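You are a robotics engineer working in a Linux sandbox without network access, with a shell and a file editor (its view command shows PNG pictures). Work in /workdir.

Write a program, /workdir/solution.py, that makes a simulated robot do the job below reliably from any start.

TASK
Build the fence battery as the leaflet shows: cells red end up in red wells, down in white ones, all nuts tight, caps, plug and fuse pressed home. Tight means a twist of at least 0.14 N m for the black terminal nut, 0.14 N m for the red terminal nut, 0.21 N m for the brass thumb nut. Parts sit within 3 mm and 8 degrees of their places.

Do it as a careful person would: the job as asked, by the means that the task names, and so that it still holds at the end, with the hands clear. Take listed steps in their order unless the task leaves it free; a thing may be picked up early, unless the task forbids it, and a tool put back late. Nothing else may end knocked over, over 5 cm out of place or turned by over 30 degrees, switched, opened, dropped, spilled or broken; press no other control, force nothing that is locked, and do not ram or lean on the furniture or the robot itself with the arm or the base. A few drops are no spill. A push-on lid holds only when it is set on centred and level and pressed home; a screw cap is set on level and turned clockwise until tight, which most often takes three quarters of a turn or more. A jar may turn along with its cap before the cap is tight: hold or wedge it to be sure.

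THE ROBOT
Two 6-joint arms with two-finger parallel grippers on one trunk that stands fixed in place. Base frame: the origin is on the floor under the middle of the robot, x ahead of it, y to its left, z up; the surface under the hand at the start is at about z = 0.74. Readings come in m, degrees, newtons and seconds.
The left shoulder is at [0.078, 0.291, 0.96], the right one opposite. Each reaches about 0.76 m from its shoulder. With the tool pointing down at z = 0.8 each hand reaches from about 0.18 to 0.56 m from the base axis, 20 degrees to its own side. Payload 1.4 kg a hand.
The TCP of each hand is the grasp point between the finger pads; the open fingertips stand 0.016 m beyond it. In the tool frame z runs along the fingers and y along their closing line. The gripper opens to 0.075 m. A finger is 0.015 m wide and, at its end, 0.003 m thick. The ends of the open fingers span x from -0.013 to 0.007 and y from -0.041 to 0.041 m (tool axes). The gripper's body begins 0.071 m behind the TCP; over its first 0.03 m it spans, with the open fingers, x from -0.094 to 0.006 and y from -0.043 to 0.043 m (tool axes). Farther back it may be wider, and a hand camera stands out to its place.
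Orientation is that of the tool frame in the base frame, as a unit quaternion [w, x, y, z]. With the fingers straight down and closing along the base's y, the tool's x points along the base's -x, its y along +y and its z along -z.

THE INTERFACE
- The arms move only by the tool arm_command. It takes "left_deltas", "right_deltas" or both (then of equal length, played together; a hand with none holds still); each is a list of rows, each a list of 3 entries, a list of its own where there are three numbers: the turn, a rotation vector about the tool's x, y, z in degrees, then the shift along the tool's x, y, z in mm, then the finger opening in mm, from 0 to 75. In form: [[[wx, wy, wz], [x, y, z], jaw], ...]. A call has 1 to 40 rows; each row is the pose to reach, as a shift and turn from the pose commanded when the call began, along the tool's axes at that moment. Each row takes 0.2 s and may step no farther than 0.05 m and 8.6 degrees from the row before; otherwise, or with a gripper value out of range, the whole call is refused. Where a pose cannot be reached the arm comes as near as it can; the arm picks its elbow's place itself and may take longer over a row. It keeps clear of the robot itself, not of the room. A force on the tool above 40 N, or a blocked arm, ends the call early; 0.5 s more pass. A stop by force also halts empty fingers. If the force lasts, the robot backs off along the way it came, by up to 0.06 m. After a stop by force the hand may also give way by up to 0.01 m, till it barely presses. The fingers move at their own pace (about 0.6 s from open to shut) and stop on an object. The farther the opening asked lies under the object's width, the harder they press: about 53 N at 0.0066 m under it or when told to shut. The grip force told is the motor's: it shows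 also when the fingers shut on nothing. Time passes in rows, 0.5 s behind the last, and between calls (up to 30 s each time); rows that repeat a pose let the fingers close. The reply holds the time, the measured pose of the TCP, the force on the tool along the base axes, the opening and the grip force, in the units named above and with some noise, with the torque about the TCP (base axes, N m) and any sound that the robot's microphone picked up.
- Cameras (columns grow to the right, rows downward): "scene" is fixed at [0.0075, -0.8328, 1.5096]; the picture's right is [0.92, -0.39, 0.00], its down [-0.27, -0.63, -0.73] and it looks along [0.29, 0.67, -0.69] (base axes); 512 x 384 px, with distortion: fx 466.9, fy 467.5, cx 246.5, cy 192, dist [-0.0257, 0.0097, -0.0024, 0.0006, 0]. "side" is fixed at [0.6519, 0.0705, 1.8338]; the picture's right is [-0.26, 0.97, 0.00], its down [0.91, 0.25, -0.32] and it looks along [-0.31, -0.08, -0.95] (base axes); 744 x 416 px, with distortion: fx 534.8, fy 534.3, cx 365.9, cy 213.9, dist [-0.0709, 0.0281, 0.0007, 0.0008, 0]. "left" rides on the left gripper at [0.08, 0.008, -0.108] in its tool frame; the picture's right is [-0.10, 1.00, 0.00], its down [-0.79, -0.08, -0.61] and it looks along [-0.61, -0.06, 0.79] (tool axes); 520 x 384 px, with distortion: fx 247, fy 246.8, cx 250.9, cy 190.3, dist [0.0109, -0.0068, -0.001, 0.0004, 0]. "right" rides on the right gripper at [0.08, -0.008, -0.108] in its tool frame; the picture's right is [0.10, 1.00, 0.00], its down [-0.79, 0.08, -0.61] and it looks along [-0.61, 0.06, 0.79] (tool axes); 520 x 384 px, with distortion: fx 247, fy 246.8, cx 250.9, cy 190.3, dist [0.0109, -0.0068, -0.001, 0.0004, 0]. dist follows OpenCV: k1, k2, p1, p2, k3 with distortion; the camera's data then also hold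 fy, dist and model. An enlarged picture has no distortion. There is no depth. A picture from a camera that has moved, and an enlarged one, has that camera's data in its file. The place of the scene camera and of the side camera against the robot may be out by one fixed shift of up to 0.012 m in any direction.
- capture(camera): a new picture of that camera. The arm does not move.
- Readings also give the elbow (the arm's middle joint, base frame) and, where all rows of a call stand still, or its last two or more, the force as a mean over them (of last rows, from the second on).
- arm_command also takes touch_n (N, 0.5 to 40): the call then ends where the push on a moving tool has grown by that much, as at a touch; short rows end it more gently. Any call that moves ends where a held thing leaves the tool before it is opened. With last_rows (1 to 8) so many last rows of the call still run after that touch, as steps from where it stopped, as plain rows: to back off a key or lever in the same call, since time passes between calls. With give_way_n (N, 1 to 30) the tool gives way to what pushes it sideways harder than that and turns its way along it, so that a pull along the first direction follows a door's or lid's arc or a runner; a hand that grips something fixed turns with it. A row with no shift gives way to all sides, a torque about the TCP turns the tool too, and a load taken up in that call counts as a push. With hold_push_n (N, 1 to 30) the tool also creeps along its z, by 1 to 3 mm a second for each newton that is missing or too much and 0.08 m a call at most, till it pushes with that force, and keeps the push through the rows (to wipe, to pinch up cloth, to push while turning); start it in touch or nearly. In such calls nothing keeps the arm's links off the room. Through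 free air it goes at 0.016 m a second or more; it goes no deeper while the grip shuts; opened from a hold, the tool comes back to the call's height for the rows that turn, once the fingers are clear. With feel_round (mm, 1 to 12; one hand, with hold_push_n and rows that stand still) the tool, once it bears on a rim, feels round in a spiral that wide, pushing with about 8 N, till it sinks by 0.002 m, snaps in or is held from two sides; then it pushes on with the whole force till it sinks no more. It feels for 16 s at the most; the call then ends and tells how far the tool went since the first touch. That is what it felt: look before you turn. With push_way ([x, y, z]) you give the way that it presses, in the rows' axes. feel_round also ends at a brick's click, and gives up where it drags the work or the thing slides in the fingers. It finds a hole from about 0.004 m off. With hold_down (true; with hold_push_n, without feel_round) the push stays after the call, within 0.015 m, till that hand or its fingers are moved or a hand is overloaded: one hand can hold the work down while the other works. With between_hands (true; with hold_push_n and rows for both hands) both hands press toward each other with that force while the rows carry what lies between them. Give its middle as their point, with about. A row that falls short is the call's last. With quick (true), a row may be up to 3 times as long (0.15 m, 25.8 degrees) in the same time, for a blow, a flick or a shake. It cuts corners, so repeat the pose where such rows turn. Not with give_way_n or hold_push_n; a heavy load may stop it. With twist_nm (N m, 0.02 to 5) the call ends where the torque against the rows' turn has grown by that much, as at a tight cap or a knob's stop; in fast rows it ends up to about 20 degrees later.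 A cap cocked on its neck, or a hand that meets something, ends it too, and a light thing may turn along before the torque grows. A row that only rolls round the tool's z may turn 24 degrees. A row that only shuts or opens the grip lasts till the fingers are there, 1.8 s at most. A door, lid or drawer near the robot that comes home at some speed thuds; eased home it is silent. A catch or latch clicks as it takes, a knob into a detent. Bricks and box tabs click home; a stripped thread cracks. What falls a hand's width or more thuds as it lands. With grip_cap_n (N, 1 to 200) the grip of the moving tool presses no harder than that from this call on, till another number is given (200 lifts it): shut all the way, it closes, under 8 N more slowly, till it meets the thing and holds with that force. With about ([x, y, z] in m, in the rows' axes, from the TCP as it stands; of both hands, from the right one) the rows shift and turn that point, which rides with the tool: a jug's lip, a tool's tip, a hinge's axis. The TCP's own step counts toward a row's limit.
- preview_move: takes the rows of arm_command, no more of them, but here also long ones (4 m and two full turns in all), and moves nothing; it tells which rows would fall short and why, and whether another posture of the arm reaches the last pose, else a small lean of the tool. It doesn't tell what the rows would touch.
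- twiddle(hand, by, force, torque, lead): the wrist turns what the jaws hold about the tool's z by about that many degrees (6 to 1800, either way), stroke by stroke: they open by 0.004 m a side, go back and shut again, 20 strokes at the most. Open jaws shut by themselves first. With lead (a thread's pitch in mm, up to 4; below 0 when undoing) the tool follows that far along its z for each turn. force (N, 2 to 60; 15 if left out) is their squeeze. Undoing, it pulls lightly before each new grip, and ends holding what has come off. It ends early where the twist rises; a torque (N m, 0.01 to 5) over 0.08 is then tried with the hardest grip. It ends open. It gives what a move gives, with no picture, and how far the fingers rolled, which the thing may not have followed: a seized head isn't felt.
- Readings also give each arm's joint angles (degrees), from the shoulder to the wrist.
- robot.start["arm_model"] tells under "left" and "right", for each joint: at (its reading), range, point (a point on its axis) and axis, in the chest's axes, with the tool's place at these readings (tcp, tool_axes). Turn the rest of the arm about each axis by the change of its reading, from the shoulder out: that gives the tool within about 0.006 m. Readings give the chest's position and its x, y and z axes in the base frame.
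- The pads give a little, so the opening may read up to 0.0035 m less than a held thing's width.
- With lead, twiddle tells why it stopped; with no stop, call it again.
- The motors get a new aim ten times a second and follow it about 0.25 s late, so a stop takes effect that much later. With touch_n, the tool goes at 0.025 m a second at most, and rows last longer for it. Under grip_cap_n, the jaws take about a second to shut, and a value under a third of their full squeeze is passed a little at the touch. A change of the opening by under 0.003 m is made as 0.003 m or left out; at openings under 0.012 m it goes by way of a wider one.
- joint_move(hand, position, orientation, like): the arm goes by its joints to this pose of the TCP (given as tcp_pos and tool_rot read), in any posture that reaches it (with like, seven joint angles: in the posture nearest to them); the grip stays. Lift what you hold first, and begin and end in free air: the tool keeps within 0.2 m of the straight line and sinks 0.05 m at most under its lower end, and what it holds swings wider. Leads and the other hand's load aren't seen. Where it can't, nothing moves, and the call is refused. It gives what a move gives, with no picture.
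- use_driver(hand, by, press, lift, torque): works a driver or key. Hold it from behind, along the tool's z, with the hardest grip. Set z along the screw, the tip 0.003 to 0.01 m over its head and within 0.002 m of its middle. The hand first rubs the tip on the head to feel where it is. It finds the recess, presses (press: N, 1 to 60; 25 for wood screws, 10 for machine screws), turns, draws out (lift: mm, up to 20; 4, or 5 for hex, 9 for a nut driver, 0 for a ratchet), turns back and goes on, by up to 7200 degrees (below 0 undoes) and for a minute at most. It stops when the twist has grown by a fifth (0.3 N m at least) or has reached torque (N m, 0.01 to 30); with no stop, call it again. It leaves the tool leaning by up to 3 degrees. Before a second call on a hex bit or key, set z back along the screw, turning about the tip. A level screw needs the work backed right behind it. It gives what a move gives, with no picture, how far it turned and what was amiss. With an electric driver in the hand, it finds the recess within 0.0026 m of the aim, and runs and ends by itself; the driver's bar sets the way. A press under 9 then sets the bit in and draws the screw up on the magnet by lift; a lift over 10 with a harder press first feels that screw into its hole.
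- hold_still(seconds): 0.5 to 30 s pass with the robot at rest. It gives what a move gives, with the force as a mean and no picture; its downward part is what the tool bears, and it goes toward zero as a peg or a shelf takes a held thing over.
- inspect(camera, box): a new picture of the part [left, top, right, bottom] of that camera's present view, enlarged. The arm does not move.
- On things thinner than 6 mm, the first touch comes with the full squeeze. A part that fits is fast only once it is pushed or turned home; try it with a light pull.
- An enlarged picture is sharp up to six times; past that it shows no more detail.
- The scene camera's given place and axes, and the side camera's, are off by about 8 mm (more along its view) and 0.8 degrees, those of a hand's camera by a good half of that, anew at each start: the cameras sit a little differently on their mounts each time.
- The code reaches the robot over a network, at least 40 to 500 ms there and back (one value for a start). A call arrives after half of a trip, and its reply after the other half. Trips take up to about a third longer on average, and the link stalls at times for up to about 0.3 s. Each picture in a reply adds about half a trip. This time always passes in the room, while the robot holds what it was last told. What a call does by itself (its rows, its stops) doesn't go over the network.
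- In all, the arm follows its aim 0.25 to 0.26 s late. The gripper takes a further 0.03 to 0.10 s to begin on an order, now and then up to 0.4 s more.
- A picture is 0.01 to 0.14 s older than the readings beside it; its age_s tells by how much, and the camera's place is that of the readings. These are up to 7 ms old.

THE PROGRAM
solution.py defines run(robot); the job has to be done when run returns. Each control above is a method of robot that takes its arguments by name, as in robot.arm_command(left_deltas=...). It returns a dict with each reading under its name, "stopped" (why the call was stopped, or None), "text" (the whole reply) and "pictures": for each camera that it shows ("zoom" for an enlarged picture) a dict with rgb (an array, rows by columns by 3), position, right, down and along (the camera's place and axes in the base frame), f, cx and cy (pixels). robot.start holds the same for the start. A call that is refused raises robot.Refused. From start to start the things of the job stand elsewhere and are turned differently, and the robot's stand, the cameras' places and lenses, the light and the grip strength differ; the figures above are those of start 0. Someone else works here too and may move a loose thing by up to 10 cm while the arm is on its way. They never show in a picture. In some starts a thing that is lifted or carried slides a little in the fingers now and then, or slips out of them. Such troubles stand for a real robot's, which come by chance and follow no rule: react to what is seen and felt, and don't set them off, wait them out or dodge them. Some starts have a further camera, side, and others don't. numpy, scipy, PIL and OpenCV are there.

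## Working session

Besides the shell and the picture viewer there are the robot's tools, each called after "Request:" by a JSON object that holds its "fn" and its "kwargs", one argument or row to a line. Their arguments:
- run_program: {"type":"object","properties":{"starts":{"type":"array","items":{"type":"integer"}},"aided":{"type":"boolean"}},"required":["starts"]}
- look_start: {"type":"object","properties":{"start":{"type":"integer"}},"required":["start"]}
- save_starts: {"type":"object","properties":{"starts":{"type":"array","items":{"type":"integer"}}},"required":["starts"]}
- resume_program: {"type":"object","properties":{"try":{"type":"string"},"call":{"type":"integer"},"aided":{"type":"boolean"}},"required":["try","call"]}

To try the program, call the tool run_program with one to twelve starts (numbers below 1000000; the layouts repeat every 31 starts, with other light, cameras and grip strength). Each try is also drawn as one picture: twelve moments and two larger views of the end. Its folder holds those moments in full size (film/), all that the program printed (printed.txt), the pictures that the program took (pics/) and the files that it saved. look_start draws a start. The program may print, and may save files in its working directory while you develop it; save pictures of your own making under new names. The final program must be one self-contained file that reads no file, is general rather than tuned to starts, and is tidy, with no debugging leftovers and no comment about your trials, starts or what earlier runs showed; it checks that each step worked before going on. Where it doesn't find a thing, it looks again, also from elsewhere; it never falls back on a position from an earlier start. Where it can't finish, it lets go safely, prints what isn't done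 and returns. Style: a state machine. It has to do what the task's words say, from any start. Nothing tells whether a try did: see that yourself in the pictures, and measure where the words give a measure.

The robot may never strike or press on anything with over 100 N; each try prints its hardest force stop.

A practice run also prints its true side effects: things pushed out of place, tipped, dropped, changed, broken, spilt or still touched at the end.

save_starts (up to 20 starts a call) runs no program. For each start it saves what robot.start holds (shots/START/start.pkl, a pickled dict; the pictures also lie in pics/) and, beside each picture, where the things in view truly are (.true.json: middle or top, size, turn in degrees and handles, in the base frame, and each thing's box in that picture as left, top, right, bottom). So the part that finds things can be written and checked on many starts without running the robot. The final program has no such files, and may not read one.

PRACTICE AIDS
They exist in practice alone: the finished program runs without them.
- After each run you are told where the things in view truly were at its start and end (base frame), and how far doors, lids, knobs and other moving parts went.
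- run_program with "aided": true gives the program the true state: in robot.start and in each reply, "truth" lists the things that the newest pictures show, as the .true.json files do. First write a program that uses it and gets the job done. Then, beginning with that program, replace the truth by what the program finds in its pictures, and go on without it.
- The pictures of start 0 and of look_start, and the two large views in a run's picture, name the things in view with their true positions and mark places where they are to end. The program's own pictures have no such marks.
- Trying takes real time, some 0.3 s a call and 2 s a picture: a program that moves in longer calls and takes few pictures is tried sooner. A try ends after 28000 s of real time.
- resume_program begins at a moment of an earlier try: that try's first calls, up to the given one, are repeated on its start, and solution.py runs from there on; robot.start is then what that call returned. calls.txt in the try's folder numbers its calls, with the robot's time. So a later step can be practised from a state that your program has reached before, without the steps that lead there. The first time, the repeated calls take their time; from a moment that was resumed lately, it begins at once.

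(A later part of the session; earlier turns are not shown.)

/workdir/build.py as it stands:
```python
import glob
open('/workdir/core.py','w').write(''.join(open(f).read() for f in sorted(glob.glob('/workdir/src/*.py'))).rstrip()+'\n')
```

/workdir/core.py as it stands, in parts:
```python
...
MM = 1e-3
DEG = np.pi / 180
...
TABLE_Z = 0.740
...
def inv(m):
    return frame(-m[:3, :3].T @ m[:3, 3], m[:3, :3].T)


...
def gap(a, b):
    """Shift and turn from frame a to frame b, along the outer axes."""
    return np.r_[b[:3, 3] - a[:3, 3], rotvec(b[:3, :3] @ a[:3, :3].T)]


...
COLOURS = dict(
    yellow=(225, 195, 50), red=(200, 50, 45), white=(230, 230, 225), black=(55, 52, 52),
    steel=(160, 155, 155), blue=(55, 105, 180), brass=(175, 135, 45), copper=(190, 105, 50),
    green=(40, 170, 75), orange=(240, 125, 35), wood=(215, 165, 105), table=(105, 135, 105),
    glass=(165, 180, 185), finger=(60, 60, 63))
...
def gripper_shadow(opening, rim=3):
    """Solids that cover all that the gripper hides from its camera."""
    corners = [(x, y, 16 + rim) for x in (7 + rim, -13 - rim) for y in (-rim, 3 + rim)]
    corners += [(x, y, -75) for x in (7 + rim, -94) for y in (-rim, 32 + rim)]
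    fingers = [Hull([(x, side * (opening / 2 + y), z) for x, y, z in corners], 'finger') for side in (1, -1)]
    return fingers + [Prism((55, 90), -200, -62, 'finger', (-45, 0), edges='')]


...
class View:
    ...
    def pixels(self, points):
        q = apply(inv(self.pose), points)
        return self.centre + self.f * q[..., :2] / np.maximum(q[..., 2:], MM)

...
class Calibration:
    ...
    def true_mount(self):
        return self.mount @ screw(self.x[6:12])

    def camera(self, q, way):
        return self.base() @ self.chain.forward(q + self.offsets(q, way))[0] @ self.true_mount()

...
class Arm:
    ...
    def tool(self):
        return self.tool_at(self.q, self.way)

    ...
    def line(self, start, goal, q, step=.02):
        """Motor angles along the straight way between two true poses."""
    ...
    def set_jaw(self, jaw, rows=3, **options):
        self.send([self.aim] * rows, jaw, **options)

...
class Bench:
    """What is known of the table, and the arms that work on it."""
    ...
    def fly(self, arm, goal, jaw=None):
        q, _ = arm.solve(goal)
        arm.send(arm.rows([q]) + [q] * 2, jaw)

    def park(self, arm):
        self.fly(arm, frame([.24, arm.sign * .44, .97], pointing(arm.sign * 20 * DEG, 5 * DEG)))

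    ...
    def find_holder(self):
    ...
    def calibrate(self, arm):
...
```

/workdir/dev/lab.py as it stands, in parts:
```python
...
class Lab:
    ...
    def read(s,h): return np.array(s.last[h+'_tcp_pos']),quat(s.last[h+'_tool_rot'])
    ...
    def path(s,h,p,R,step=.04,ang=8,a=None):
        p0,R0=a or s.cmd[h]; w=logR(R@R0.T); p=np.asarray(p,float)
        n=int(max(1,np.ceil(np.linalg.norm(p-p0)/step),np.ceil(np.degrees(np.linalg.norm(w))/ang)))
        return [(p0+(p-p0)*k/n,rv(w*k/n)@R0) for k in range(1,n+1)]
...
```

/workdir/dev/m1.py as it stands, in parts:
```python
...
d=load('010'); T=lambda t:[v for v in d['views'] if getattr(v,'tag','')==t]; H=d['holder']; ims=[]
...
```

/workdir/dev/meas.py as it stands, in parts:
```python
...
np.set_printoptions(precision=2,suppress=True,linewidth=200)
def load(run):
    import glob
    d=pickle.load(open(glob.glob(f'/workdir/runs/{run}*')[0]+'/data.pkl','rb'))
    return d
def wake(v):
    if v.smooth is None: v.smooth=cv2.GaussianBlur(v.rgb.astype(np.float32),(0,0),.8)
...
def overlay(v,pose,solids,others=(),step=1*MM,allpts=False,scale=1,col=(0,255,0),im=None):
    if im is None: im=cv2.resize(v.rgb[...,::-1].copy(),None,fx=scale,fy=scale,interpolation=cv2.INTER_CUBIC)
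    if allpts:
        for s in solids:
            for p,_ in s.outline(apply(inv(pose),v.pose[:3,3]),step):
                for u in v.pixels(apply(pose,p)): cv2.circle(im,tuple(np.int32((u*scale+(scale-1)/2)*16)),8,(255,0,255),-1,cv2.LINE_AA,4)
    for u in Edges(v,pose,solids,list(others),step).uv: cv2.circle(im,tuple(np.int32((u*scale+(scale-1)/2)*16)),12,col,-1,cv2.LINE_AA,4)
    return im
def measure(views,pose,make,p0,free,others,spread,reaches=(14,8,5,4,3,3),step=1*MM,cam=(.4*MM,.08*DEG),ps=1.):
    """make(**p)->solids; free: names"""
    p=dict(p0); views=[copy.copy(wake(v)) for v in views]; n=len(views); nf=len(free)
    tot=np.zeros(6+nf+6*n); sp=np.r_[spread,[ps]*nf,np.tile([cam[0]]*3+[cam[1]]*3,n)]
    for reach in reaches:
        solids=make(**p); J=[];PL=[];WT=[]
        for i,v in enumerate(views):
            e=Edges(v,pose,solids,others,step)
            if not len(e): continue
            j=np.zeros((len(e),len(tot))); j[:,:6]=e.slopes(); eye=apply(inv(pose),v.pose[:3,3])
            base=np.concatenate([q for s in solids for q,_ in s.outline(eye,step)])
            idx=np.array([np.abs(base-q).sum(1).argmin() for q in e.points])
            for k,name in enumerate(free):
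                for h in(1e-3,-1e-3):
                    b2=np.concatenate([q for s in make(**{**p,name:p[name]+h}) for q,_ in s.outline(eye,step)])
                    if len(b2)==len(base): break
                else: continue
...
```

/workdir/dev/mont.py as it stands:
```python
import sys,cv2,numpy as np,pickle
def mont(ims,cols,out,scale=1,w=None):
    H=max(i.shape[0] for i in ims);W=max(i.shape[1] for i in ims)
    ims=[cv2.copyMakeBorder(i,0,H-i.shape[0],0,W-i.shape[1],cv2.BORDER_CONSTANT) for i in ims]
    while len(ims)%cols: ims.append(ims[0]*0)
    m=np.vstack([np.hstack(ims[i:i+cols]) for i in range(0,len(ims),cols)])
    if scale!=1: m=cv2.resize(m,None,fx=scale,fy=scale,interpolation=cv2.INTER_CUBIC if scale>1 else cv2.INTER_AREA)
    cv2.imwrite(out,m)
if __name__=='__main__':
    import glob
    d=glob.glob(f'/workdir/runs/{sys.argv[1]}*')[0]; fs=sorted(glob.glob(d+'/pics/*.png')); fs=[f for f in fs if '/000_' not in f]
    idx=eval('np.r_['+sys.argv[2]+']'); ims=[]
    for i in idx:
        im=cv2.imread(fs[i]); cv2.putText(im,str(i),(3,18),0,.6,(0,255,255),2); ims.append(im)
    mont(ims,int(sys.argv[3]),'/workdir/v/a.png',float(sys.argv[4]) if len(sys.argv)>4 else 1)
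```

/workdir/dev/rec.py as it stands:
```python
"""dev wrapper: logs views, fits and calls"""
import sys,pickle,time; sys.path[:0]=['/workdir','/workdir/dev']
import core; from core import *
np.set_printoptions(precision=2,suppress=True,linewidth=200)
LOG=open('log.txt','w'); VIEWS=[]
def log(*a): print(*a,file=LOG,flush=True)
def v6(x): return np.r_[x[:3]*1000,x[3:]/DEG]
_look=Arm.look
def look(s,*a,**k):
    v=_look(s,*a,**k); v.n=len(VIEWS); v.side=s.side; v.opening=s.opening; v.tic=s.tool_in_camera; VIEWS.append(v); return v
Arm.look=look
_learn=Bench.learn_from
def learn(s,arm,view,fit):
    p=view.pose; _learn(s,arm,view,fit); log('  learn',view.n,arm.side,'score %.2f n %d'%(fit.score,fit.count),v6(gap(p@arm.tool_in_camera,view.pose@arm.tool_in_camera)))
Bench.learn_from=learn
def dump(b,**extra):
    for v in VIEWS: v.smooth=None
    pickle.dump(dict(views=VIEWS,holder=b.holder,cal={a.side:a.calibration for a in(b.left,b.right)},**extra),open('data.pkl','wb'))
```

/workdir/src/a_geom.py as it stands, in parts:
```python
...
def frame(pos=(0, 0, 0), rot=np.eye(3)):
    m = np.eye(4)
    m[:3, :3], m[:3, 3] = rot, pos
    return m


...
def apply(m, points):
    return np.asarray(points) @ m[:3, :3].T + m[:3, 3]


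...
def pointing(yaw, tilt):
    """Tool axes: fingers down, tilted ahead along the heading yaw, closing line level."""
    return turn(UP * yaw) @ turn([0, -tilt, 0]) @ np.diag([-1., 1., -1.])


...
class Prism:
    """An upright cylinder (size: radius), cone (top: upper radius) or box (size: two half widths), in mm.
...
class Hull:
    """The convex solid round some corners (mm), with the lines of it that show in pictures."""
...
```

View /workdir/v/a.png

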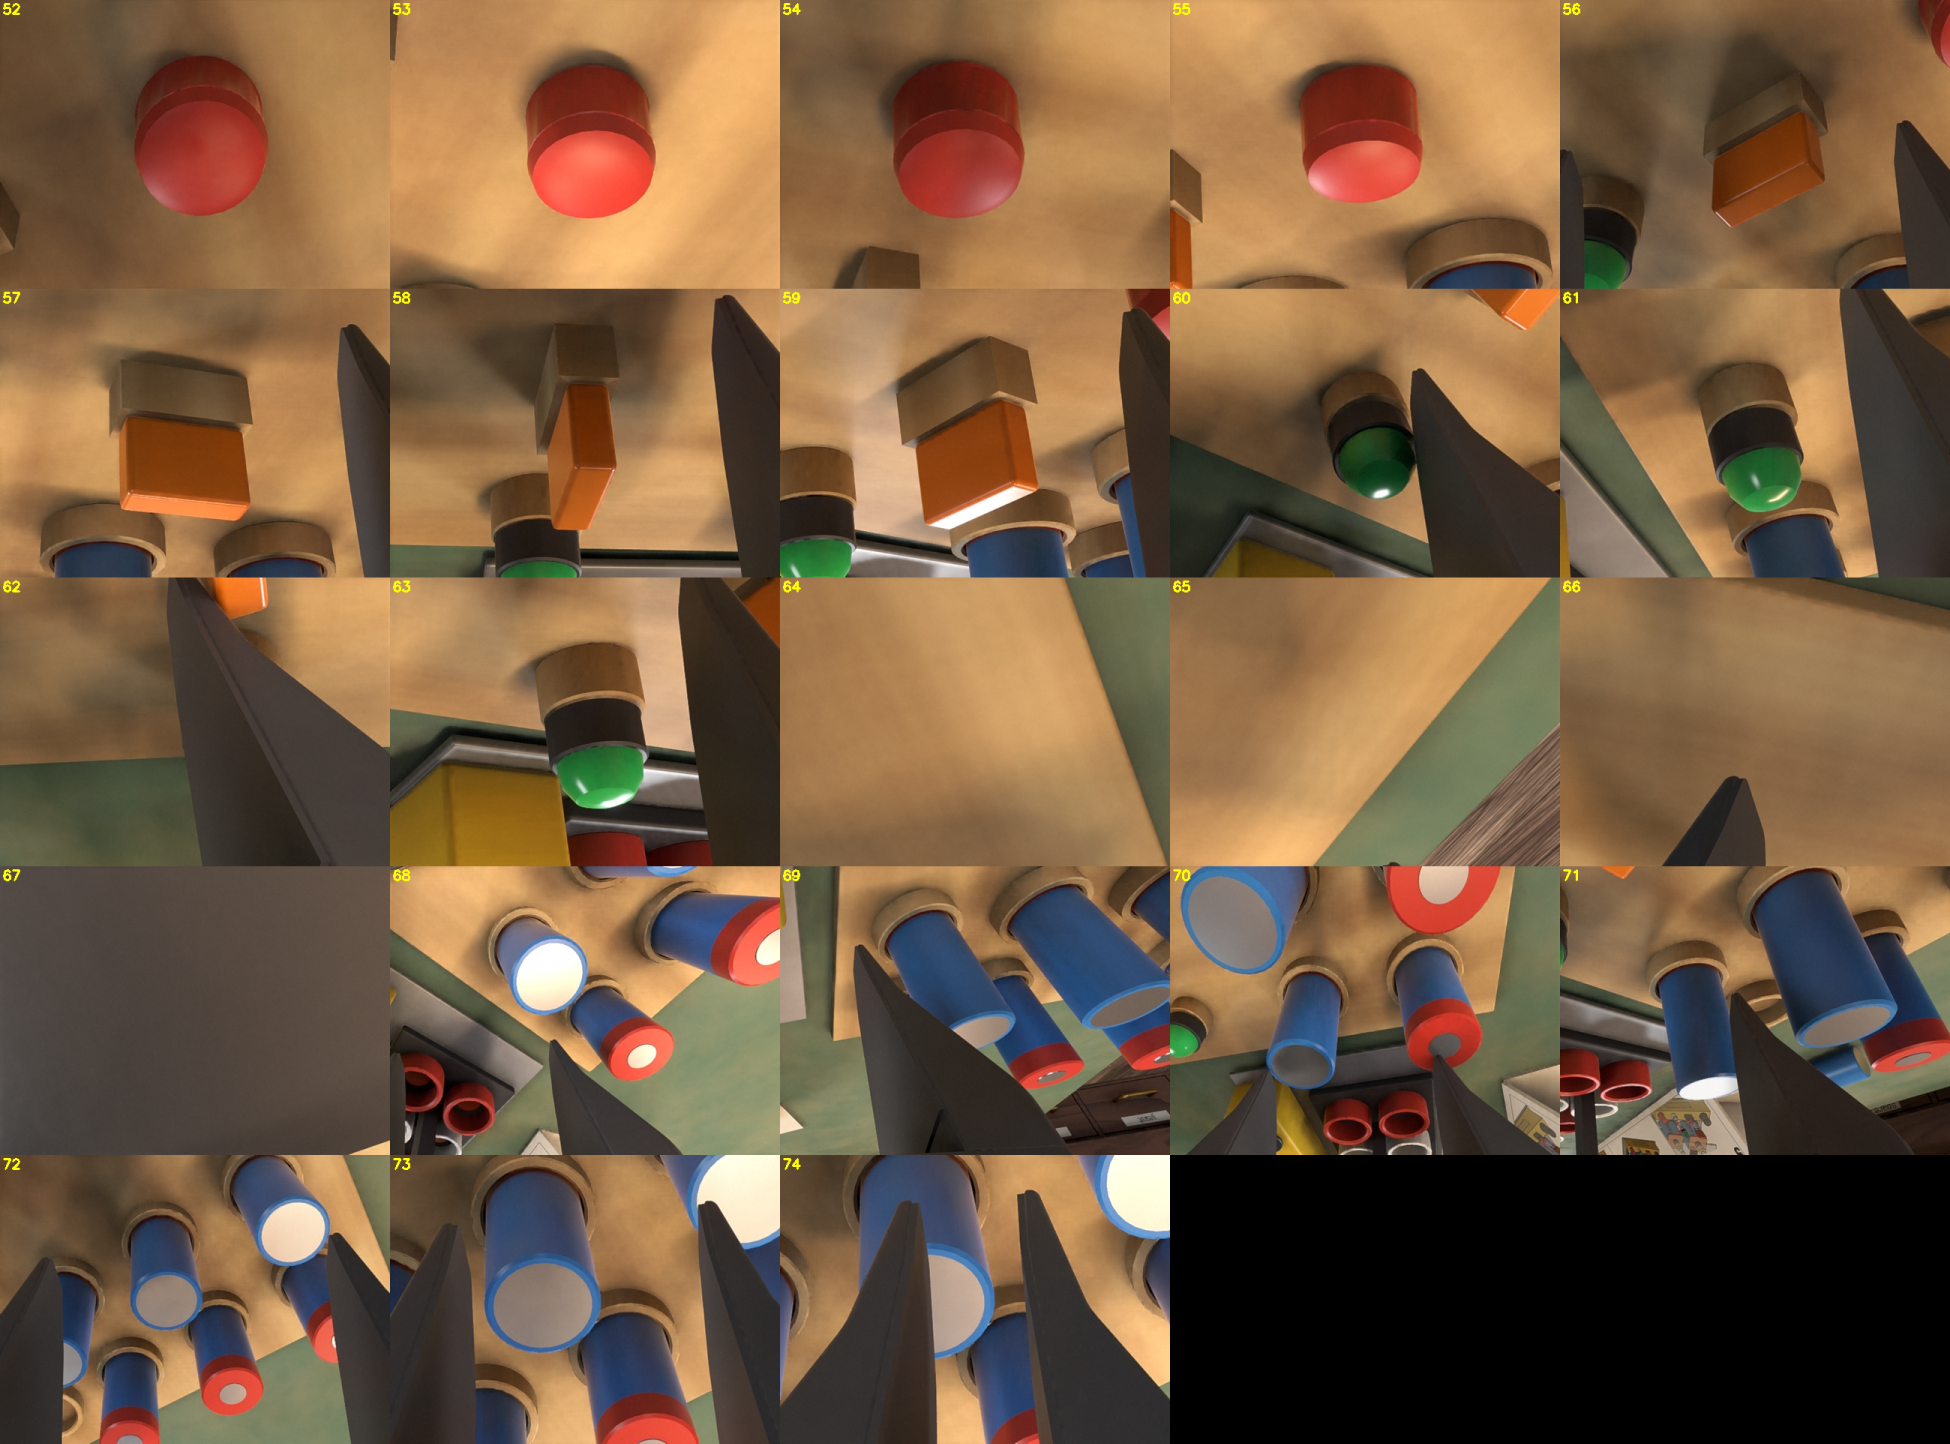

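```bash
cd /workdir/dev && python3 - <<'E'
s=open('meas.py').read()
s=s.replace("    return d\ndef wake","    for v in d['views']:\n        if run=='010': v.riders=[(v.tic,gripper_shadow(v.opening))]\n    return d\ndef wake")
open('meas.py','w').write(s)
E
python3 m1.py
```

```text
nut score 0.51 r=13.67(0.04) h=13.79(0.78) rh=5.31(0.02) pos [ 287.37 -300.8   747.97] lean 0.8
rednut score 0.71 r=13.42(0.03) h=15.19(0.57) r2=12.49(0.03) h2=19.11(0.56) pos [320.6  237.23 748.24] lean 0.3
rail0 score 0.70 r=15.99(0.03) z=50.10(0.43) r2=8.99(0.02) z2=52.99(0.42) r3=2.90(0.02) r4=2.10(0.05) z4=66.93(0.40) pos [ 367.63 -178.53  740.02] lean 0.1
rail1 score 0.58 r=12.51(0.03) z=61.24(0.51) rh=8.08(0.03) pos [ 361.89 -114.31  740.01] lean 0.0
rail2 score 0.80 a=5.97(0.02) b=15.50(0.04) z=62.00(0.46) z0=48.02(0.48) pos [356.45 -45.94 740.04] lean 0.0
well score 0.64 r=20.64(0.06) z=32.94(0.68) rh=16.30(0.05) pos [ 430.11 -151.02  740.  ] lean 0.1
post score 0.53 a=5.94(0.03) r=4.10(0.03) r3=3.05(0.03) z3=130.16(0.47) pos [ 452.   -124.32  740.01] lean 0.1
fuse score 0.60 a=4.15(0.02) b=14.01(0.04) z0=13.26(0.40) z1=33.33(0.37) pos [324.62 174.93 749.01] lean 0.3
plug score 0.57 r=11.95(0.05) z0=12.25(0.50) z1=25.80(2.53) r2=11.24(1.63) r3=6.86(0.04) z2=32.95(0.45) pos [330.52 112.1  748.99] lean 0.3
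{'name': 'copper link plate', 'centre': [0.382, -0.31, 0.757], 'size': [0.074, 0.074, 0.016], 'yaw': -88.0, 'tilt': 0, 'foot_top_z': [0.749, 0.765]}
plate score 0.59 a=37.25(0.10) t=1.96(0.59) r=13.10(0.04) h=15.21(0.59) s=6.23(0.03) pos [ 399.43 -321.87  748.16] lean 0.4
```

View /workdir/v/a.png

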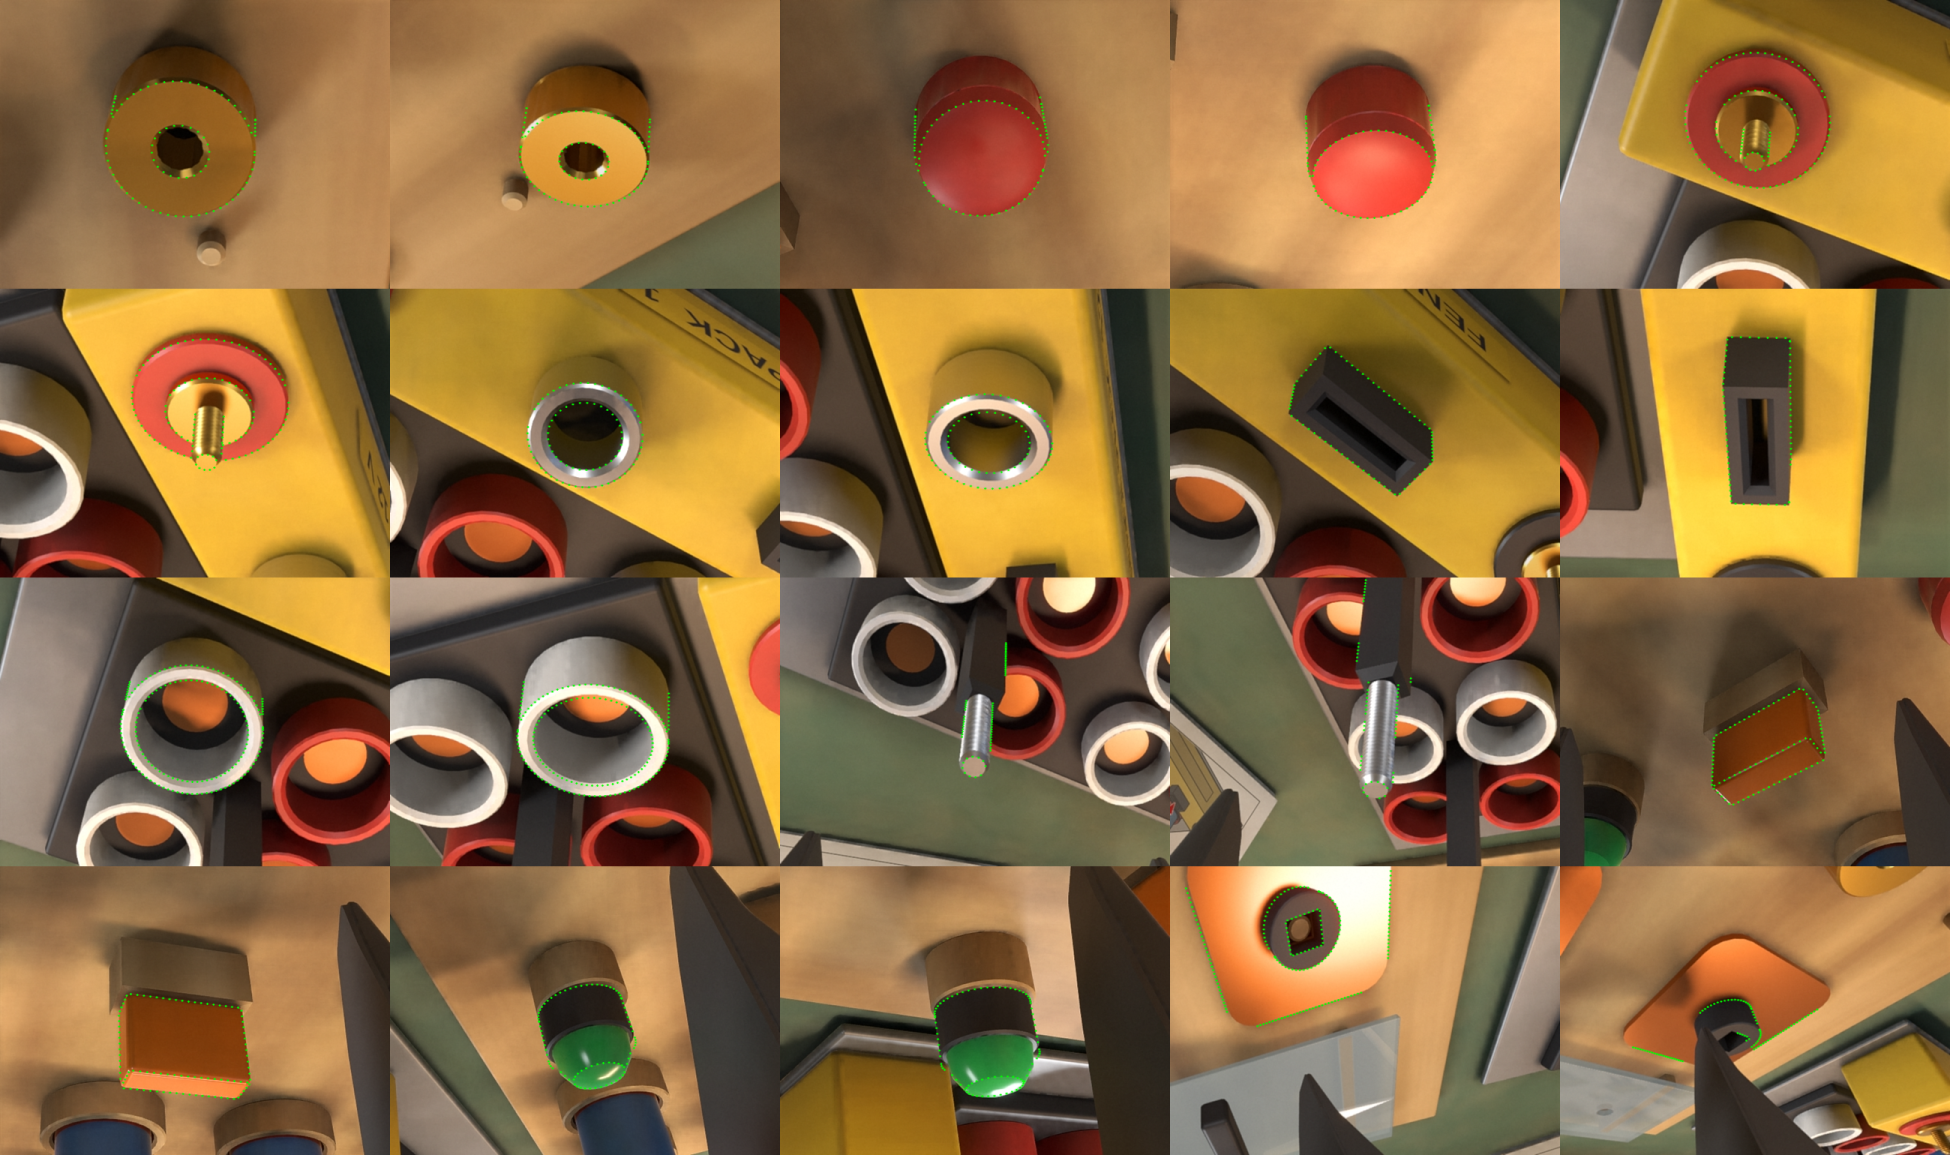

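```bash
cd /workdir
cat > src/b_models.py <<'E'

# ---------------------------------------------------------------- the things (mm)

WELLS = [((x, y), colour) for x in (50, 2) for y, colour in ((76, 'red'), (28, 'white'), (-28, 'red'), (-76, 'white'))]
POSTS = [(26, 52), (26, -52)]
TERMINALS = dict(black=(-62, 98.2), red=(-62, -98.2))
SOCKET, FUSE_SLOT = (-62, -34.1), (-62, 34.1)

HOLDER = [Prism((85, 135), 0, 5, 'steel', edges='t'), Prism((52, 105), 5, 13.2, 'black', (26, 0), edges='t'),
          Prism((21.9, 124.5), 5, 48.2, 'yellow', (-62, 0)),
          Prism(12.5, 48, 62.2, 'steel', SOCKET, hole=8.1, edges='th'), Prism((5.9, 15.4), 48.8, 63, 'black', FUSE_SLOT, edges='tsb')]
HOLDER += [Prism(20.9, 13.2, 34, colour, at, hole=16.1, edges='tsh') for at, colour in WELLS]
HOLDER += [s for at in POSTS for s in (Prism((5.9, 5.9), 13.2, 91, 'black', at), Prism(4, 91, 130.3, 'steel', at))]
HOLDER += [s for colour, at in TERMINALS.items()
           for s in (Prism(15.9, 48, 51.1, colour, at, edges='t'), Prism(9, 51, 54, 'brass', at, edges='t'),
                     Prism(2.9, 54, 67.5, 'brass', at, edges=''))]
TABLE = (np.eye(4), [Prism((3000, 3000), 700, TABLE_Z / MM, 'table', edges='')])


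def gripper_shadow(opening, rim=3):
    """Solids that cover all that the gripper hides from its camera."""
    corners = [(x, y, 16 + rim) for x in (7 + rim, -13 - rim) for y in (-rim, 3 + rim)]
    corners += [(x, y, -75) for x in (7 + rim, -94) for y in (-rim, 32 + rim)]
    fingers = [Hull([(x, side * (opening / 2 + y), z) for x, y, z in corners], 'finger') for side in (1, -1)]
    return fingers + [Prism((55, 90), -200, -62, 'finger', (-45, 0), edges='')]


CORNERS = np.array([(x, y, z) for x in (-85, 85) for y in (-135, 135) for z in (0, 50)]) * MM

E
python3 build.py
cat > solution.py <<'E'
import sys; sys.path[:0]=['/workdir/dev']
from rec import *
def run(robot):
    b=Bench(robot); L,R=b.left,b.right
    b.park(L); b.find_holder(); b.calibrate(R); b.park(R); b.calibrate(L); b.park(L)
    b.fly(R,frame([.36,-.12,1.0],pointing(0,0)))
    b.fly(L,frame([.33,.14,.99],pointing(-75*DEG,52*DEG)))
    box=np.array([(x,y,z) for x in(-.1,.1) for y in(-.06,.06) for z in(-.2,.02)]); tip=np.array([(x,y,z) for x in(-.05,.02) for y in(-.05,.05) for z in(-.07,.02)])
    for yaw,jaw in((0,75),(45,75),(90,75),(90,30),(-45,30),(-80,30)):
        b.fly(R,frame([.36,-.12 if yaw>=0 else -.18,1.0],pointing(yaw*DEG,0)),jaw); R.set_jaw(jaw)
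        for pts in(box,tip):
            v=L.look(apply(R.tool(),pts)); v.tag='grip'; v.other=R.tool(); v.jaw=R.opening
    for jaw in(75,50,30,10):
        R.set_jaw(jaw,4); v=R.look(); v.tag='self'
        v=R.look(apply(R.tool(),np.array([(x,y,z) for x in(-.013,.007) for y in(-jaw/2e3-.008,jaw/2e3+.008) for z in(-.025,.024)]))); v.tag='finger'
    dump(b)
E
```

```text
(no output)
```

Request:
{"fn": "run_program", "kwargs": {
  "starts": [9],
  "aided": true
}}

```text
start 9: the program ran to its end; ended at 110 s after 79 calls; force stops 0; side effects: none; picture: runs/011_start9/film.png
truly, at the start (base frame, m): cell holder middle [0.421, -0.069, 0.806], turned -89.0 degrees; lithium cell middle [0.493, 0.124, 0.784], turned -90.0 degrees; lithium cell middle [0.428, 0.124, 0.784], turned 90.0 degrees; lithium cell middle [0.493, 0.186, 0.784], turned -90.0 degrees; lithium cell middle [0.428, 0.186, 0.784], turned 90.0 degrees; lithium cell middle [0.493, 0.248, 0.784], turned -90.0 degrees; lithium cell middle [0.428, 0.248, 0.784], turned 90.0 degrees; lithium cell middle [0.493, 0.31, 0.784], turned -90.0 degrees; lithium cell middle [0.428, 0.31, 0.784], turned 90.0 degrees; copper link plate middle [0.382, -0.31, 0.757], turned -88.0 degrees; copper link plate middle [0.387, -0.43, 0.757], turned -88.0 degrees; clear terminal guard middle [0.479, -0.366, 0.769], turned -88.0 degrees; black terminal nut middle [0.274, 0.331, 0.759], turned -143.0 degrees; red terminal nut middle [0.343, 0.248, 0.759], turned -90.0 degrees; brass thumb nut middle [0.273, -0.283, 0.756], turned -33.0 degrees; white stud cap middle [0.282, -0.522, 0.749], turned -178.0 degrees
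truly, at the end (base frame, m): cell holder middle [0.421, -0.069, 0.806], turned -89.0 degrees; lithium cell middle [0.493, 0.124, 0.784], turned -90.0 degrees; lithium cell middle [0.428, 0.124, 0.784], turned 90.0 degrees; lithium cell middle [0.493, 0.186, 0.784], turned -90.0 degrees; lithium cell middle [0.428, 0.186, 0.784], turned 90.0 degrees; lithium cell middle [0.493, 0.248, 0.784], turned -90.0 degrees; lithium cell middle [0.428, 0.248, 0.784], turned 90.0 degrees; lithium cell middle [0.493, 0.31, 0.784], turned -90.0 degrees; lithium cell middle [0.428, 0.31, 0.784], turned 90.0 degrees; copper link plate middle [0.382, -0.31, 0.757], turned -88.0 degrees; copper link plate middle [0.387, -0.43, 0.757], turned -88.0 degrees; clear terminal guard middle [0.479, -0.366, 0.769], turned -88.0 degrees; black terminal nut middle [0.274, 0.331, 0.759], turned -143.0 degrees; red terminal nut middle [0.343, 0.248, 0.759], turned -90.0 degrees; brass thumb nut middle [0.273, -0.283, 0.756], turned -33.0 degrees; white stud cap middle [0.282, -0.522, 0.749], turned -178.0 degrees
```

```bash
cd /workdir/dev && cat > m2.py <<'E'
from meas import *
d=load('011'); ims=[]
vs=[v for v in d['views'] if getattr(v,'tag','')=='grip']
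for i,v in enumerate(vs):
    im=v.rgb[...,::-1].copy(); im=np.uint8(255*(im/255)**.6)
    T=v.other; eye=apply(inv(T),v.pose[:3,3]); print(i,eye*1000,v.jaw)
    def P(x,y,z): return tuple(np.int32(v.pixels(apply(T,np.array([x,y,z])*MM))))
    for a,b,c in(((0,0,0),(20,0,0),(0,0,255)),((0,0,0),(0,20,0),(0,255,0)),((0,0,0),(0,0,16),(255,0,0)),((0,0,0),(0,0,-71),(255,255,0)),((6,0,-71),(-94,0,-71),(255,255,0))): cv2.line(im,P(*a),P(*b),c,1)
    cv2.circle(im,P(80,-8,-108),3,(0,255,255),-1); ims.append(im)
mont(ims,4,'/workdir/v/a.png',.95)
E
python3 m2.py
```

```text
0 [ 93.56 451.1   22.46] 74.89999999999999
1 [ 93.56 451.1   22.46] 74.89999999999999
2 [-239.13  392.55   24.79] 74.89999999999999
3 [-239.04  392.61   24.88] 74.89999999999999
4 [-451.73  105.11    9.77] 74.89999999999999
5 [-451.73  105.11    9.77] 74.89999999999999
6 [-451.92  104.04   10.62] 29.4
7 [-451.92  104.05   10.72] 29.4
8 [424.22 306.78   7.19] 29.4
9 [424.22 306.78   7.29] 29.4
10 [522.63   8.78   5.01] 29.4
11 [522.63   8.78   5.01] 29.4
```

View /workdir/v/a.png

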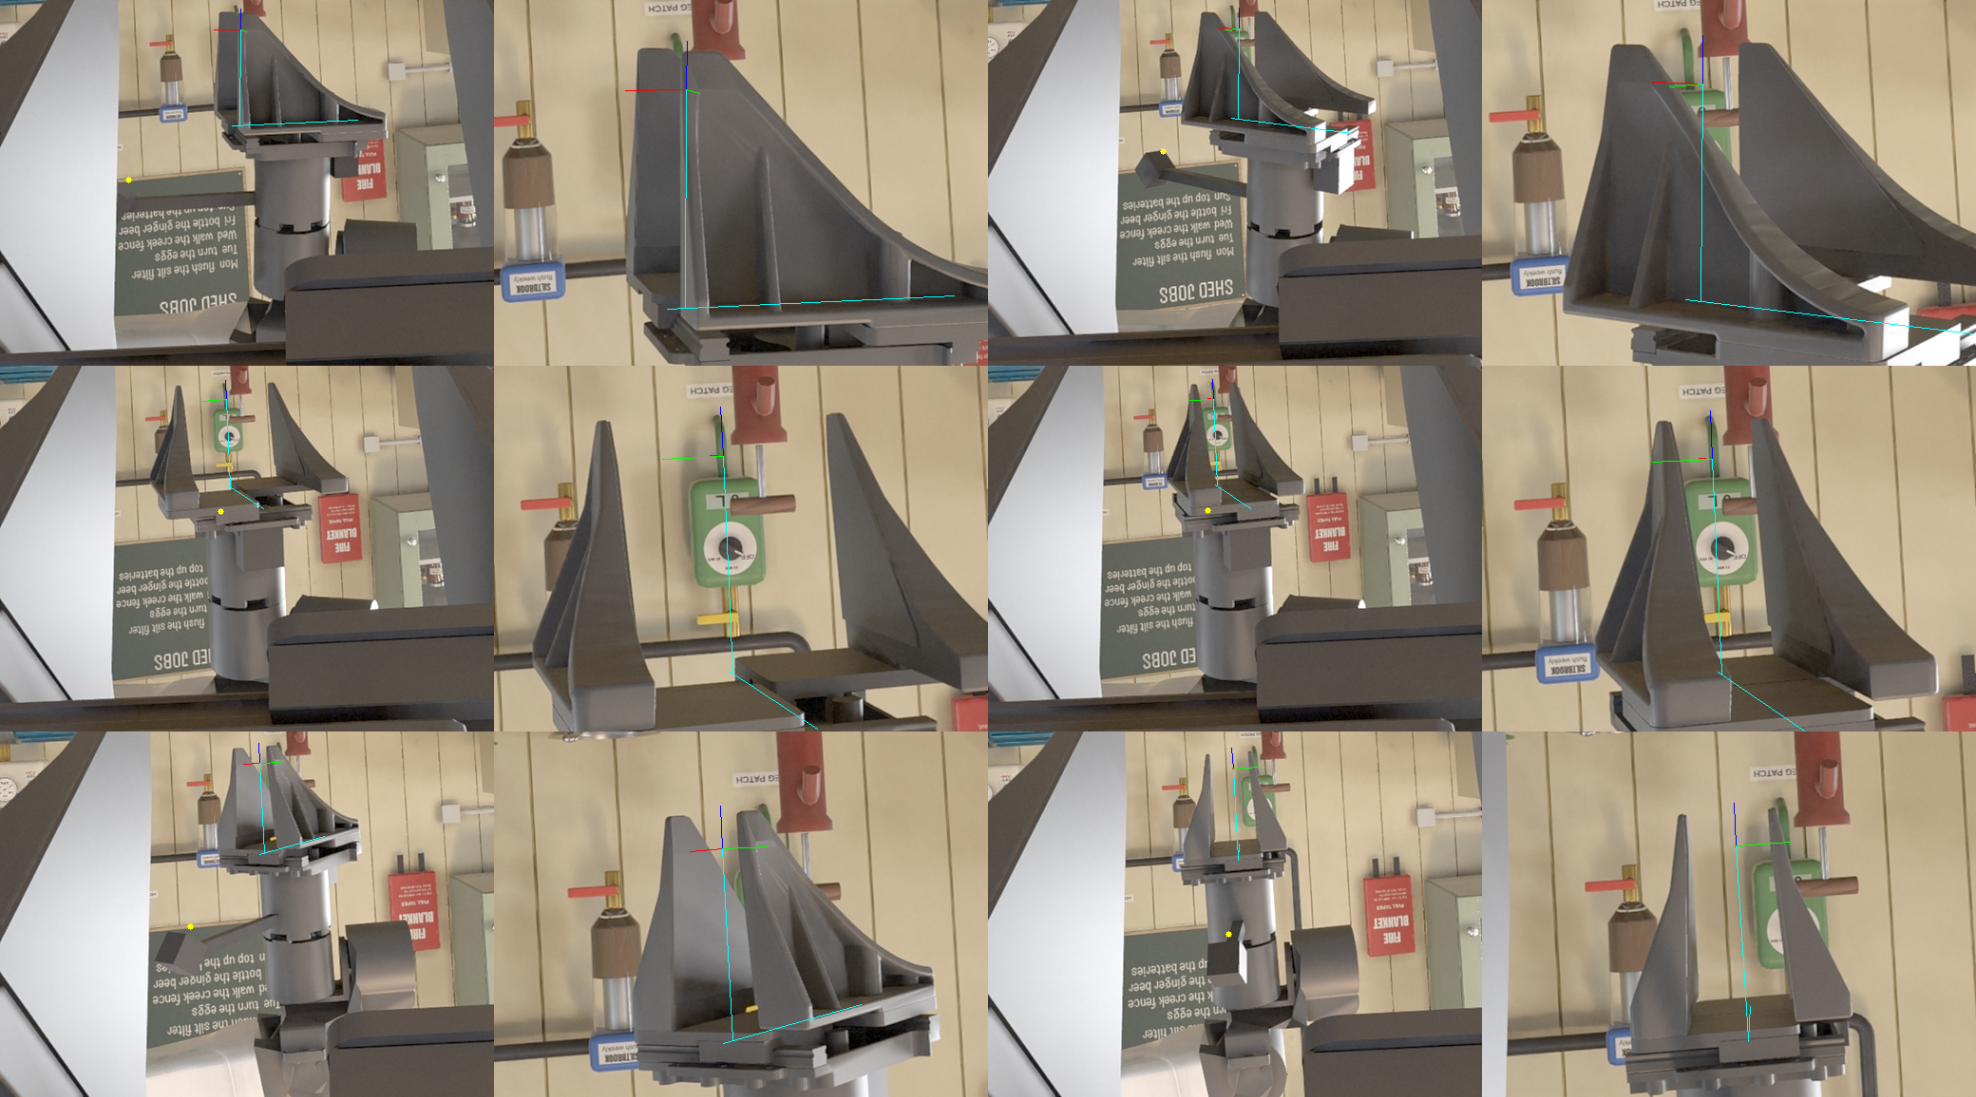

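```bash
cd /workdir/dev && cat > m3.py <<'E'
from meas import *
d=load('011'); ims=[]
vs=[v for v in d['views'] if getattr(v,'tag','')=='grip']
def rect(v,f,us,zs,s,g=10):
    U,Z=np.meshgrid(np.arange(*us,1/s),np.arange(*zs,1/s)); uv=v.pixels(apply(v.other,f(U,Z)*MM)).astype(np.float32)
    im=cv2.remap(v.rgb[...,::-1],uv[...,0],uv[...,1],cv2.INTER_CUBIC); im=np.uint8(255*(im/255)**.6); o=im.copy()
    for u in range(us[0],us[1],g): cv2.line(o,(int((u-us[0])*s),0),(int((u-us[0])*s),2000),(0,0,255) if u==0 else (255,255,0),1); 
    for z in range(zs[0],zs[1],g): cv2.line(o,(0,int((z-zs[0])*s)),(2000,int((z-zs[0])*s)),(0,0,255) if z==0 else (255,255,0),1)
    im=cv2.addWeighted(im,.7,o,.3,0)
    for u in range(us[0],us[1],2*g): cv2.putText(im,str(u),(int((u-us[0])*s),12),0,.4,(0,0,0),1)
    for z in range(zs[0],zs[1],2*g): cv2.putText(im,str(z),(0,int((z-zs[0])*s)),0,.4,(0,0,0),1)
    return im
ims=[rect(vs[1],lambda U,Z:np.stack([U,0*U+38,Z],-1),(-100,20),(-90,30),5),rect(vs[11],lambda U,Z:np.stack([0*U+6,U,Z],-1),(-60,60),(-90,30),5),
rect(vs[8],lambda U,Z:np.stack([U,0*U-8,Z],-1),(-120,120),(-220,20),2.5,20),rect(vs[10],lambda U,Z:np.stack([0*U+85,U,Z],-1),(-120,120),(-220,20),2.5,20)]
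f=[v for v in d['views'] if getattr(v,'tag','') in('finger','self')]
ims+=[cv2.resize(np.uint8(255*(v.rgb[...,::-1]/255)**.6),(600,443)) for v in(f[2],f[5])]
mont(ims,3,'/workdir/v/a.png',1)
E
python3 m3.py
```

```text
(no output)
```

View /workdir/v/a.png

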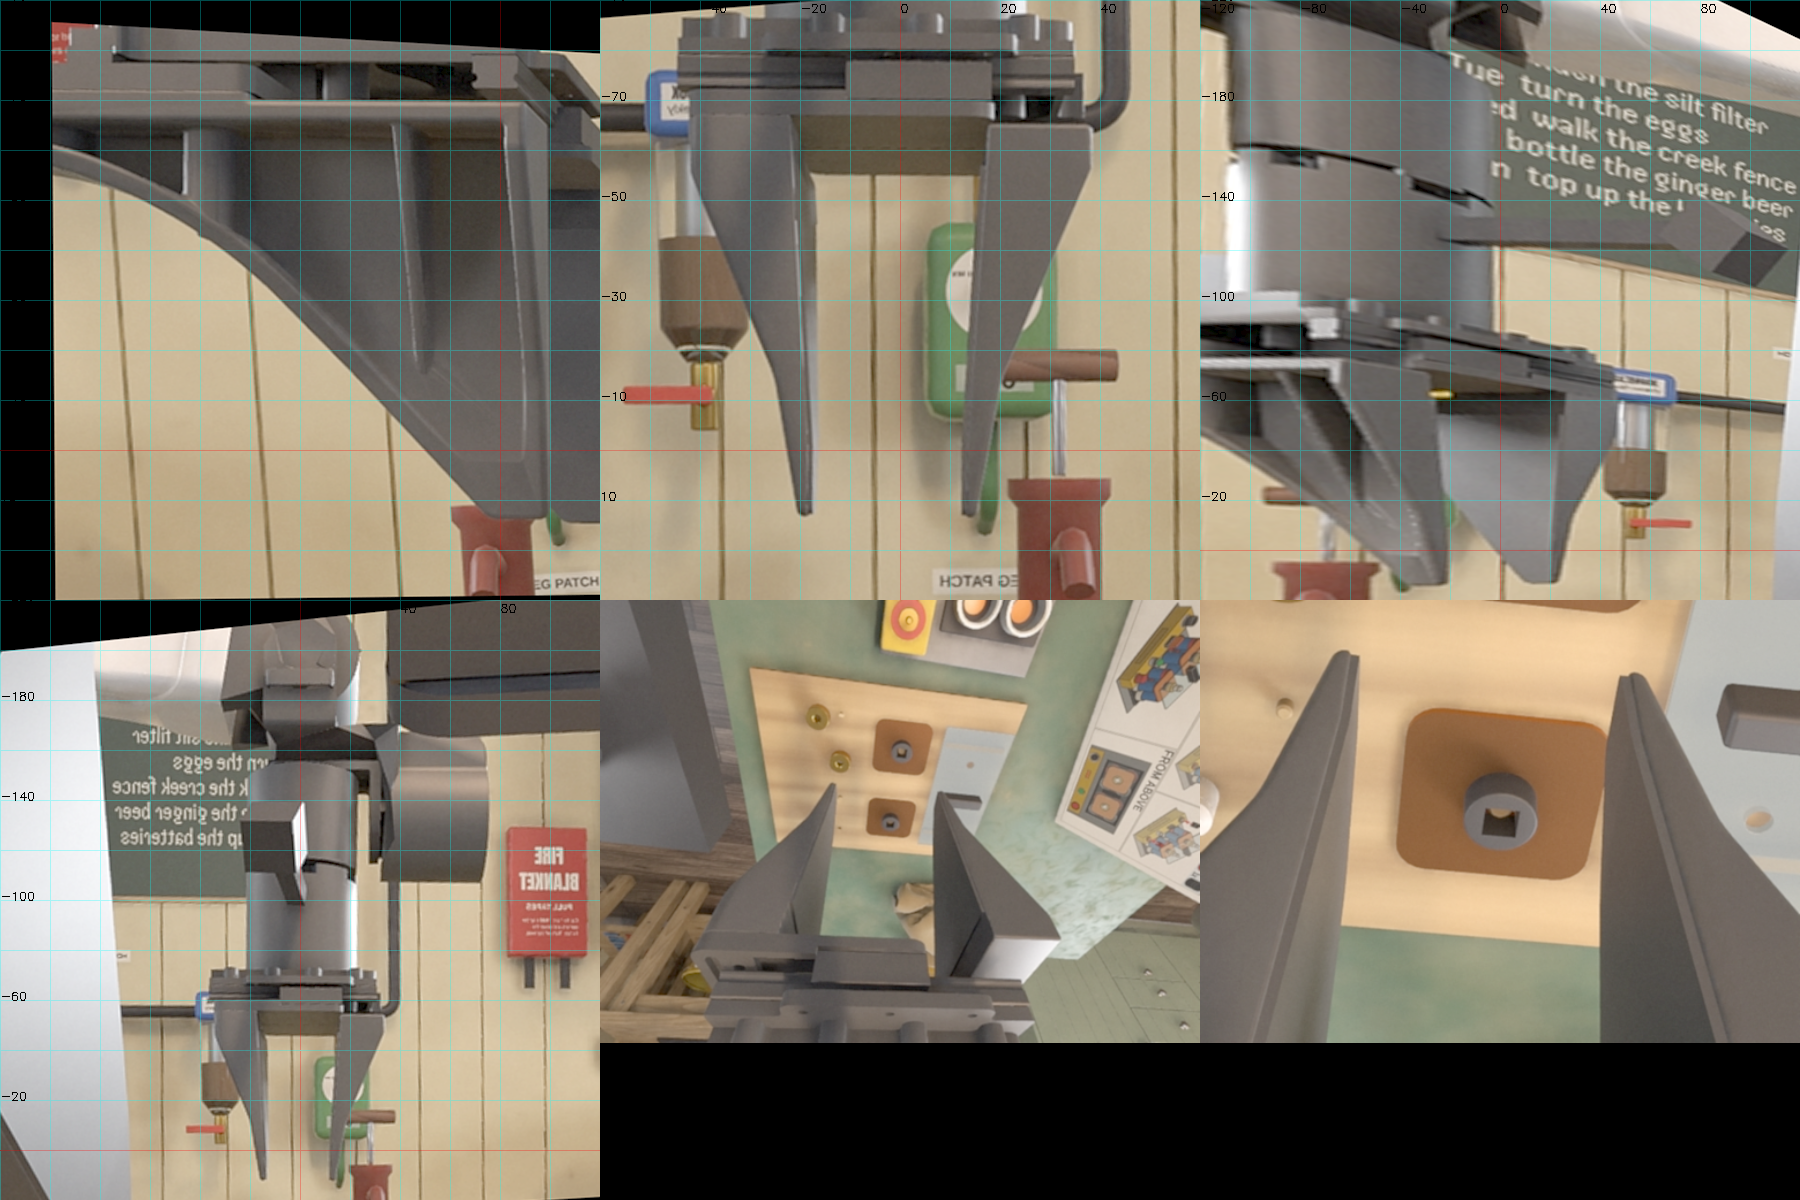

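```bash
cd /workdir/dev && python3 - <<'E'
s=open('meas.py').read()
s=s.replace("        solids=make(**p); J=[];PL=[];WT=[]\n        for i,v in enumerate(views):\n","        J=[];PL=[];WT=[]\n        for i,v in enumerate(views):\n            global CUR; CUR[:]=[v]; solids=make(**p)\n")
s=s.replace("def load(run):","CUR=[]\ndef load(run):")
open('meas.py','w').write(s)
E
cat > m4.py <<'E'
from meas import *
import meas
vs=[v for r in('010','011') for v in load(r)['views'] if getattr(v,'tag','') in('finger','self') and v.side=='right']
for v in vs: v.pose=inv(v.tic); v.riders=[]
def make(y0,t0,t1,t2,z1,xf,xf2,y2,y1):
    o=meas.CUR[0].opening/2; out=[]
    for s in(1,-1):
        P=lambda x,y,z:(x,s*(o+y),z)
        xm=xf+(xf2-xf)*(16-z1)/49; ym=y0+(y2-y0)*(16-z1)/49
        out.append(Hull([P(6,y0,16),P(6,t0,16),P(xf,y0,16),P(xf,t0,16),P(6,ym,z1),P(6,t1,z1),P(xm,ym,z1),P(xm,t1,z1)],'finger',[(P(6,t0,16),P(6,t1,z1)),(P(xf,y0,16),P(xm,ym,z1)),(P(6,y0,16),P(6,t0,16))]))
        out.append(Hull([P(6,ym,z1),P(6,t1,z1),P(xm,ym,z1),P(xm,t1,z1),P(6,y2+1.5,-55),P(6,t2,-55),P(xf2,y2,-33),P(xf2,t1,-33)],'finger',[(P(6,t1,z1),P(6,t2,-55)),(P(xf2,y2,-33),P(xm,ym,z1))]))
    return out
p0=dict(y0=0,t0=3,t1=7,t2=22,z1=-10,xf=-6,xf2=-50,y2=1.5,y1=0)
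import core; core.COLOURS['finger']=(30,30,30)
meas.CUR[:]=[vs[0]]
p,pose,v2=measure(vs,np.eye(4),make,p0,'y0 t0 t1 t2 y2'.split(),[],[.004,.004,.004,.007,.007,.007],reaches=(40,30,20,14,8,5,4,3,3),cam=(1e-5,1e-5),ps=1.5,step=.7*MM)
print(gap(np.eye(4),pose)*[1e3,1e3,1e3,57,57,57]); ims=[]
for v in v2: meas.CUR[:]=[v]; ims.append(overlay(v,pose,make(**p),[],.7*MM))
print([v.opening for v in vs])
mont(ims[:8],4,'/workdir/v/a.png',.95)
c=load('011')['cal']['right']; print(c.x[6:12]*[1e3,1e3,1e3,57,57,57], gap(np.eye(4),c.true_mount()@inv(c.mount))*[1e3,1e3,1e3,57,57,57])
E
python3 m4.py
```

```text
score 0.72 y0=-0.42(0.01) t0=2.83(0.02) t1=7.48(0.02) t2=26.25(0.10) y2=1.82(0.03) pos [ 1.86 -1.26 -5.07] lean 0.8
[ 1.86 -1.26 -5.07  0.75  0.19 -0.14]
[74.89999999999999, 39.9, 14.0, 74.89999999999999, 74.89999999999999, 50.0, 50.0, 30.099999999999998, 30.099999999999998, 10.1, 10.1]
[ 0.43 -0.74  3.32 -0.05  0.42  0.43] [-1.39  1.59  3.01 -0.6   0.01  0.08]
```

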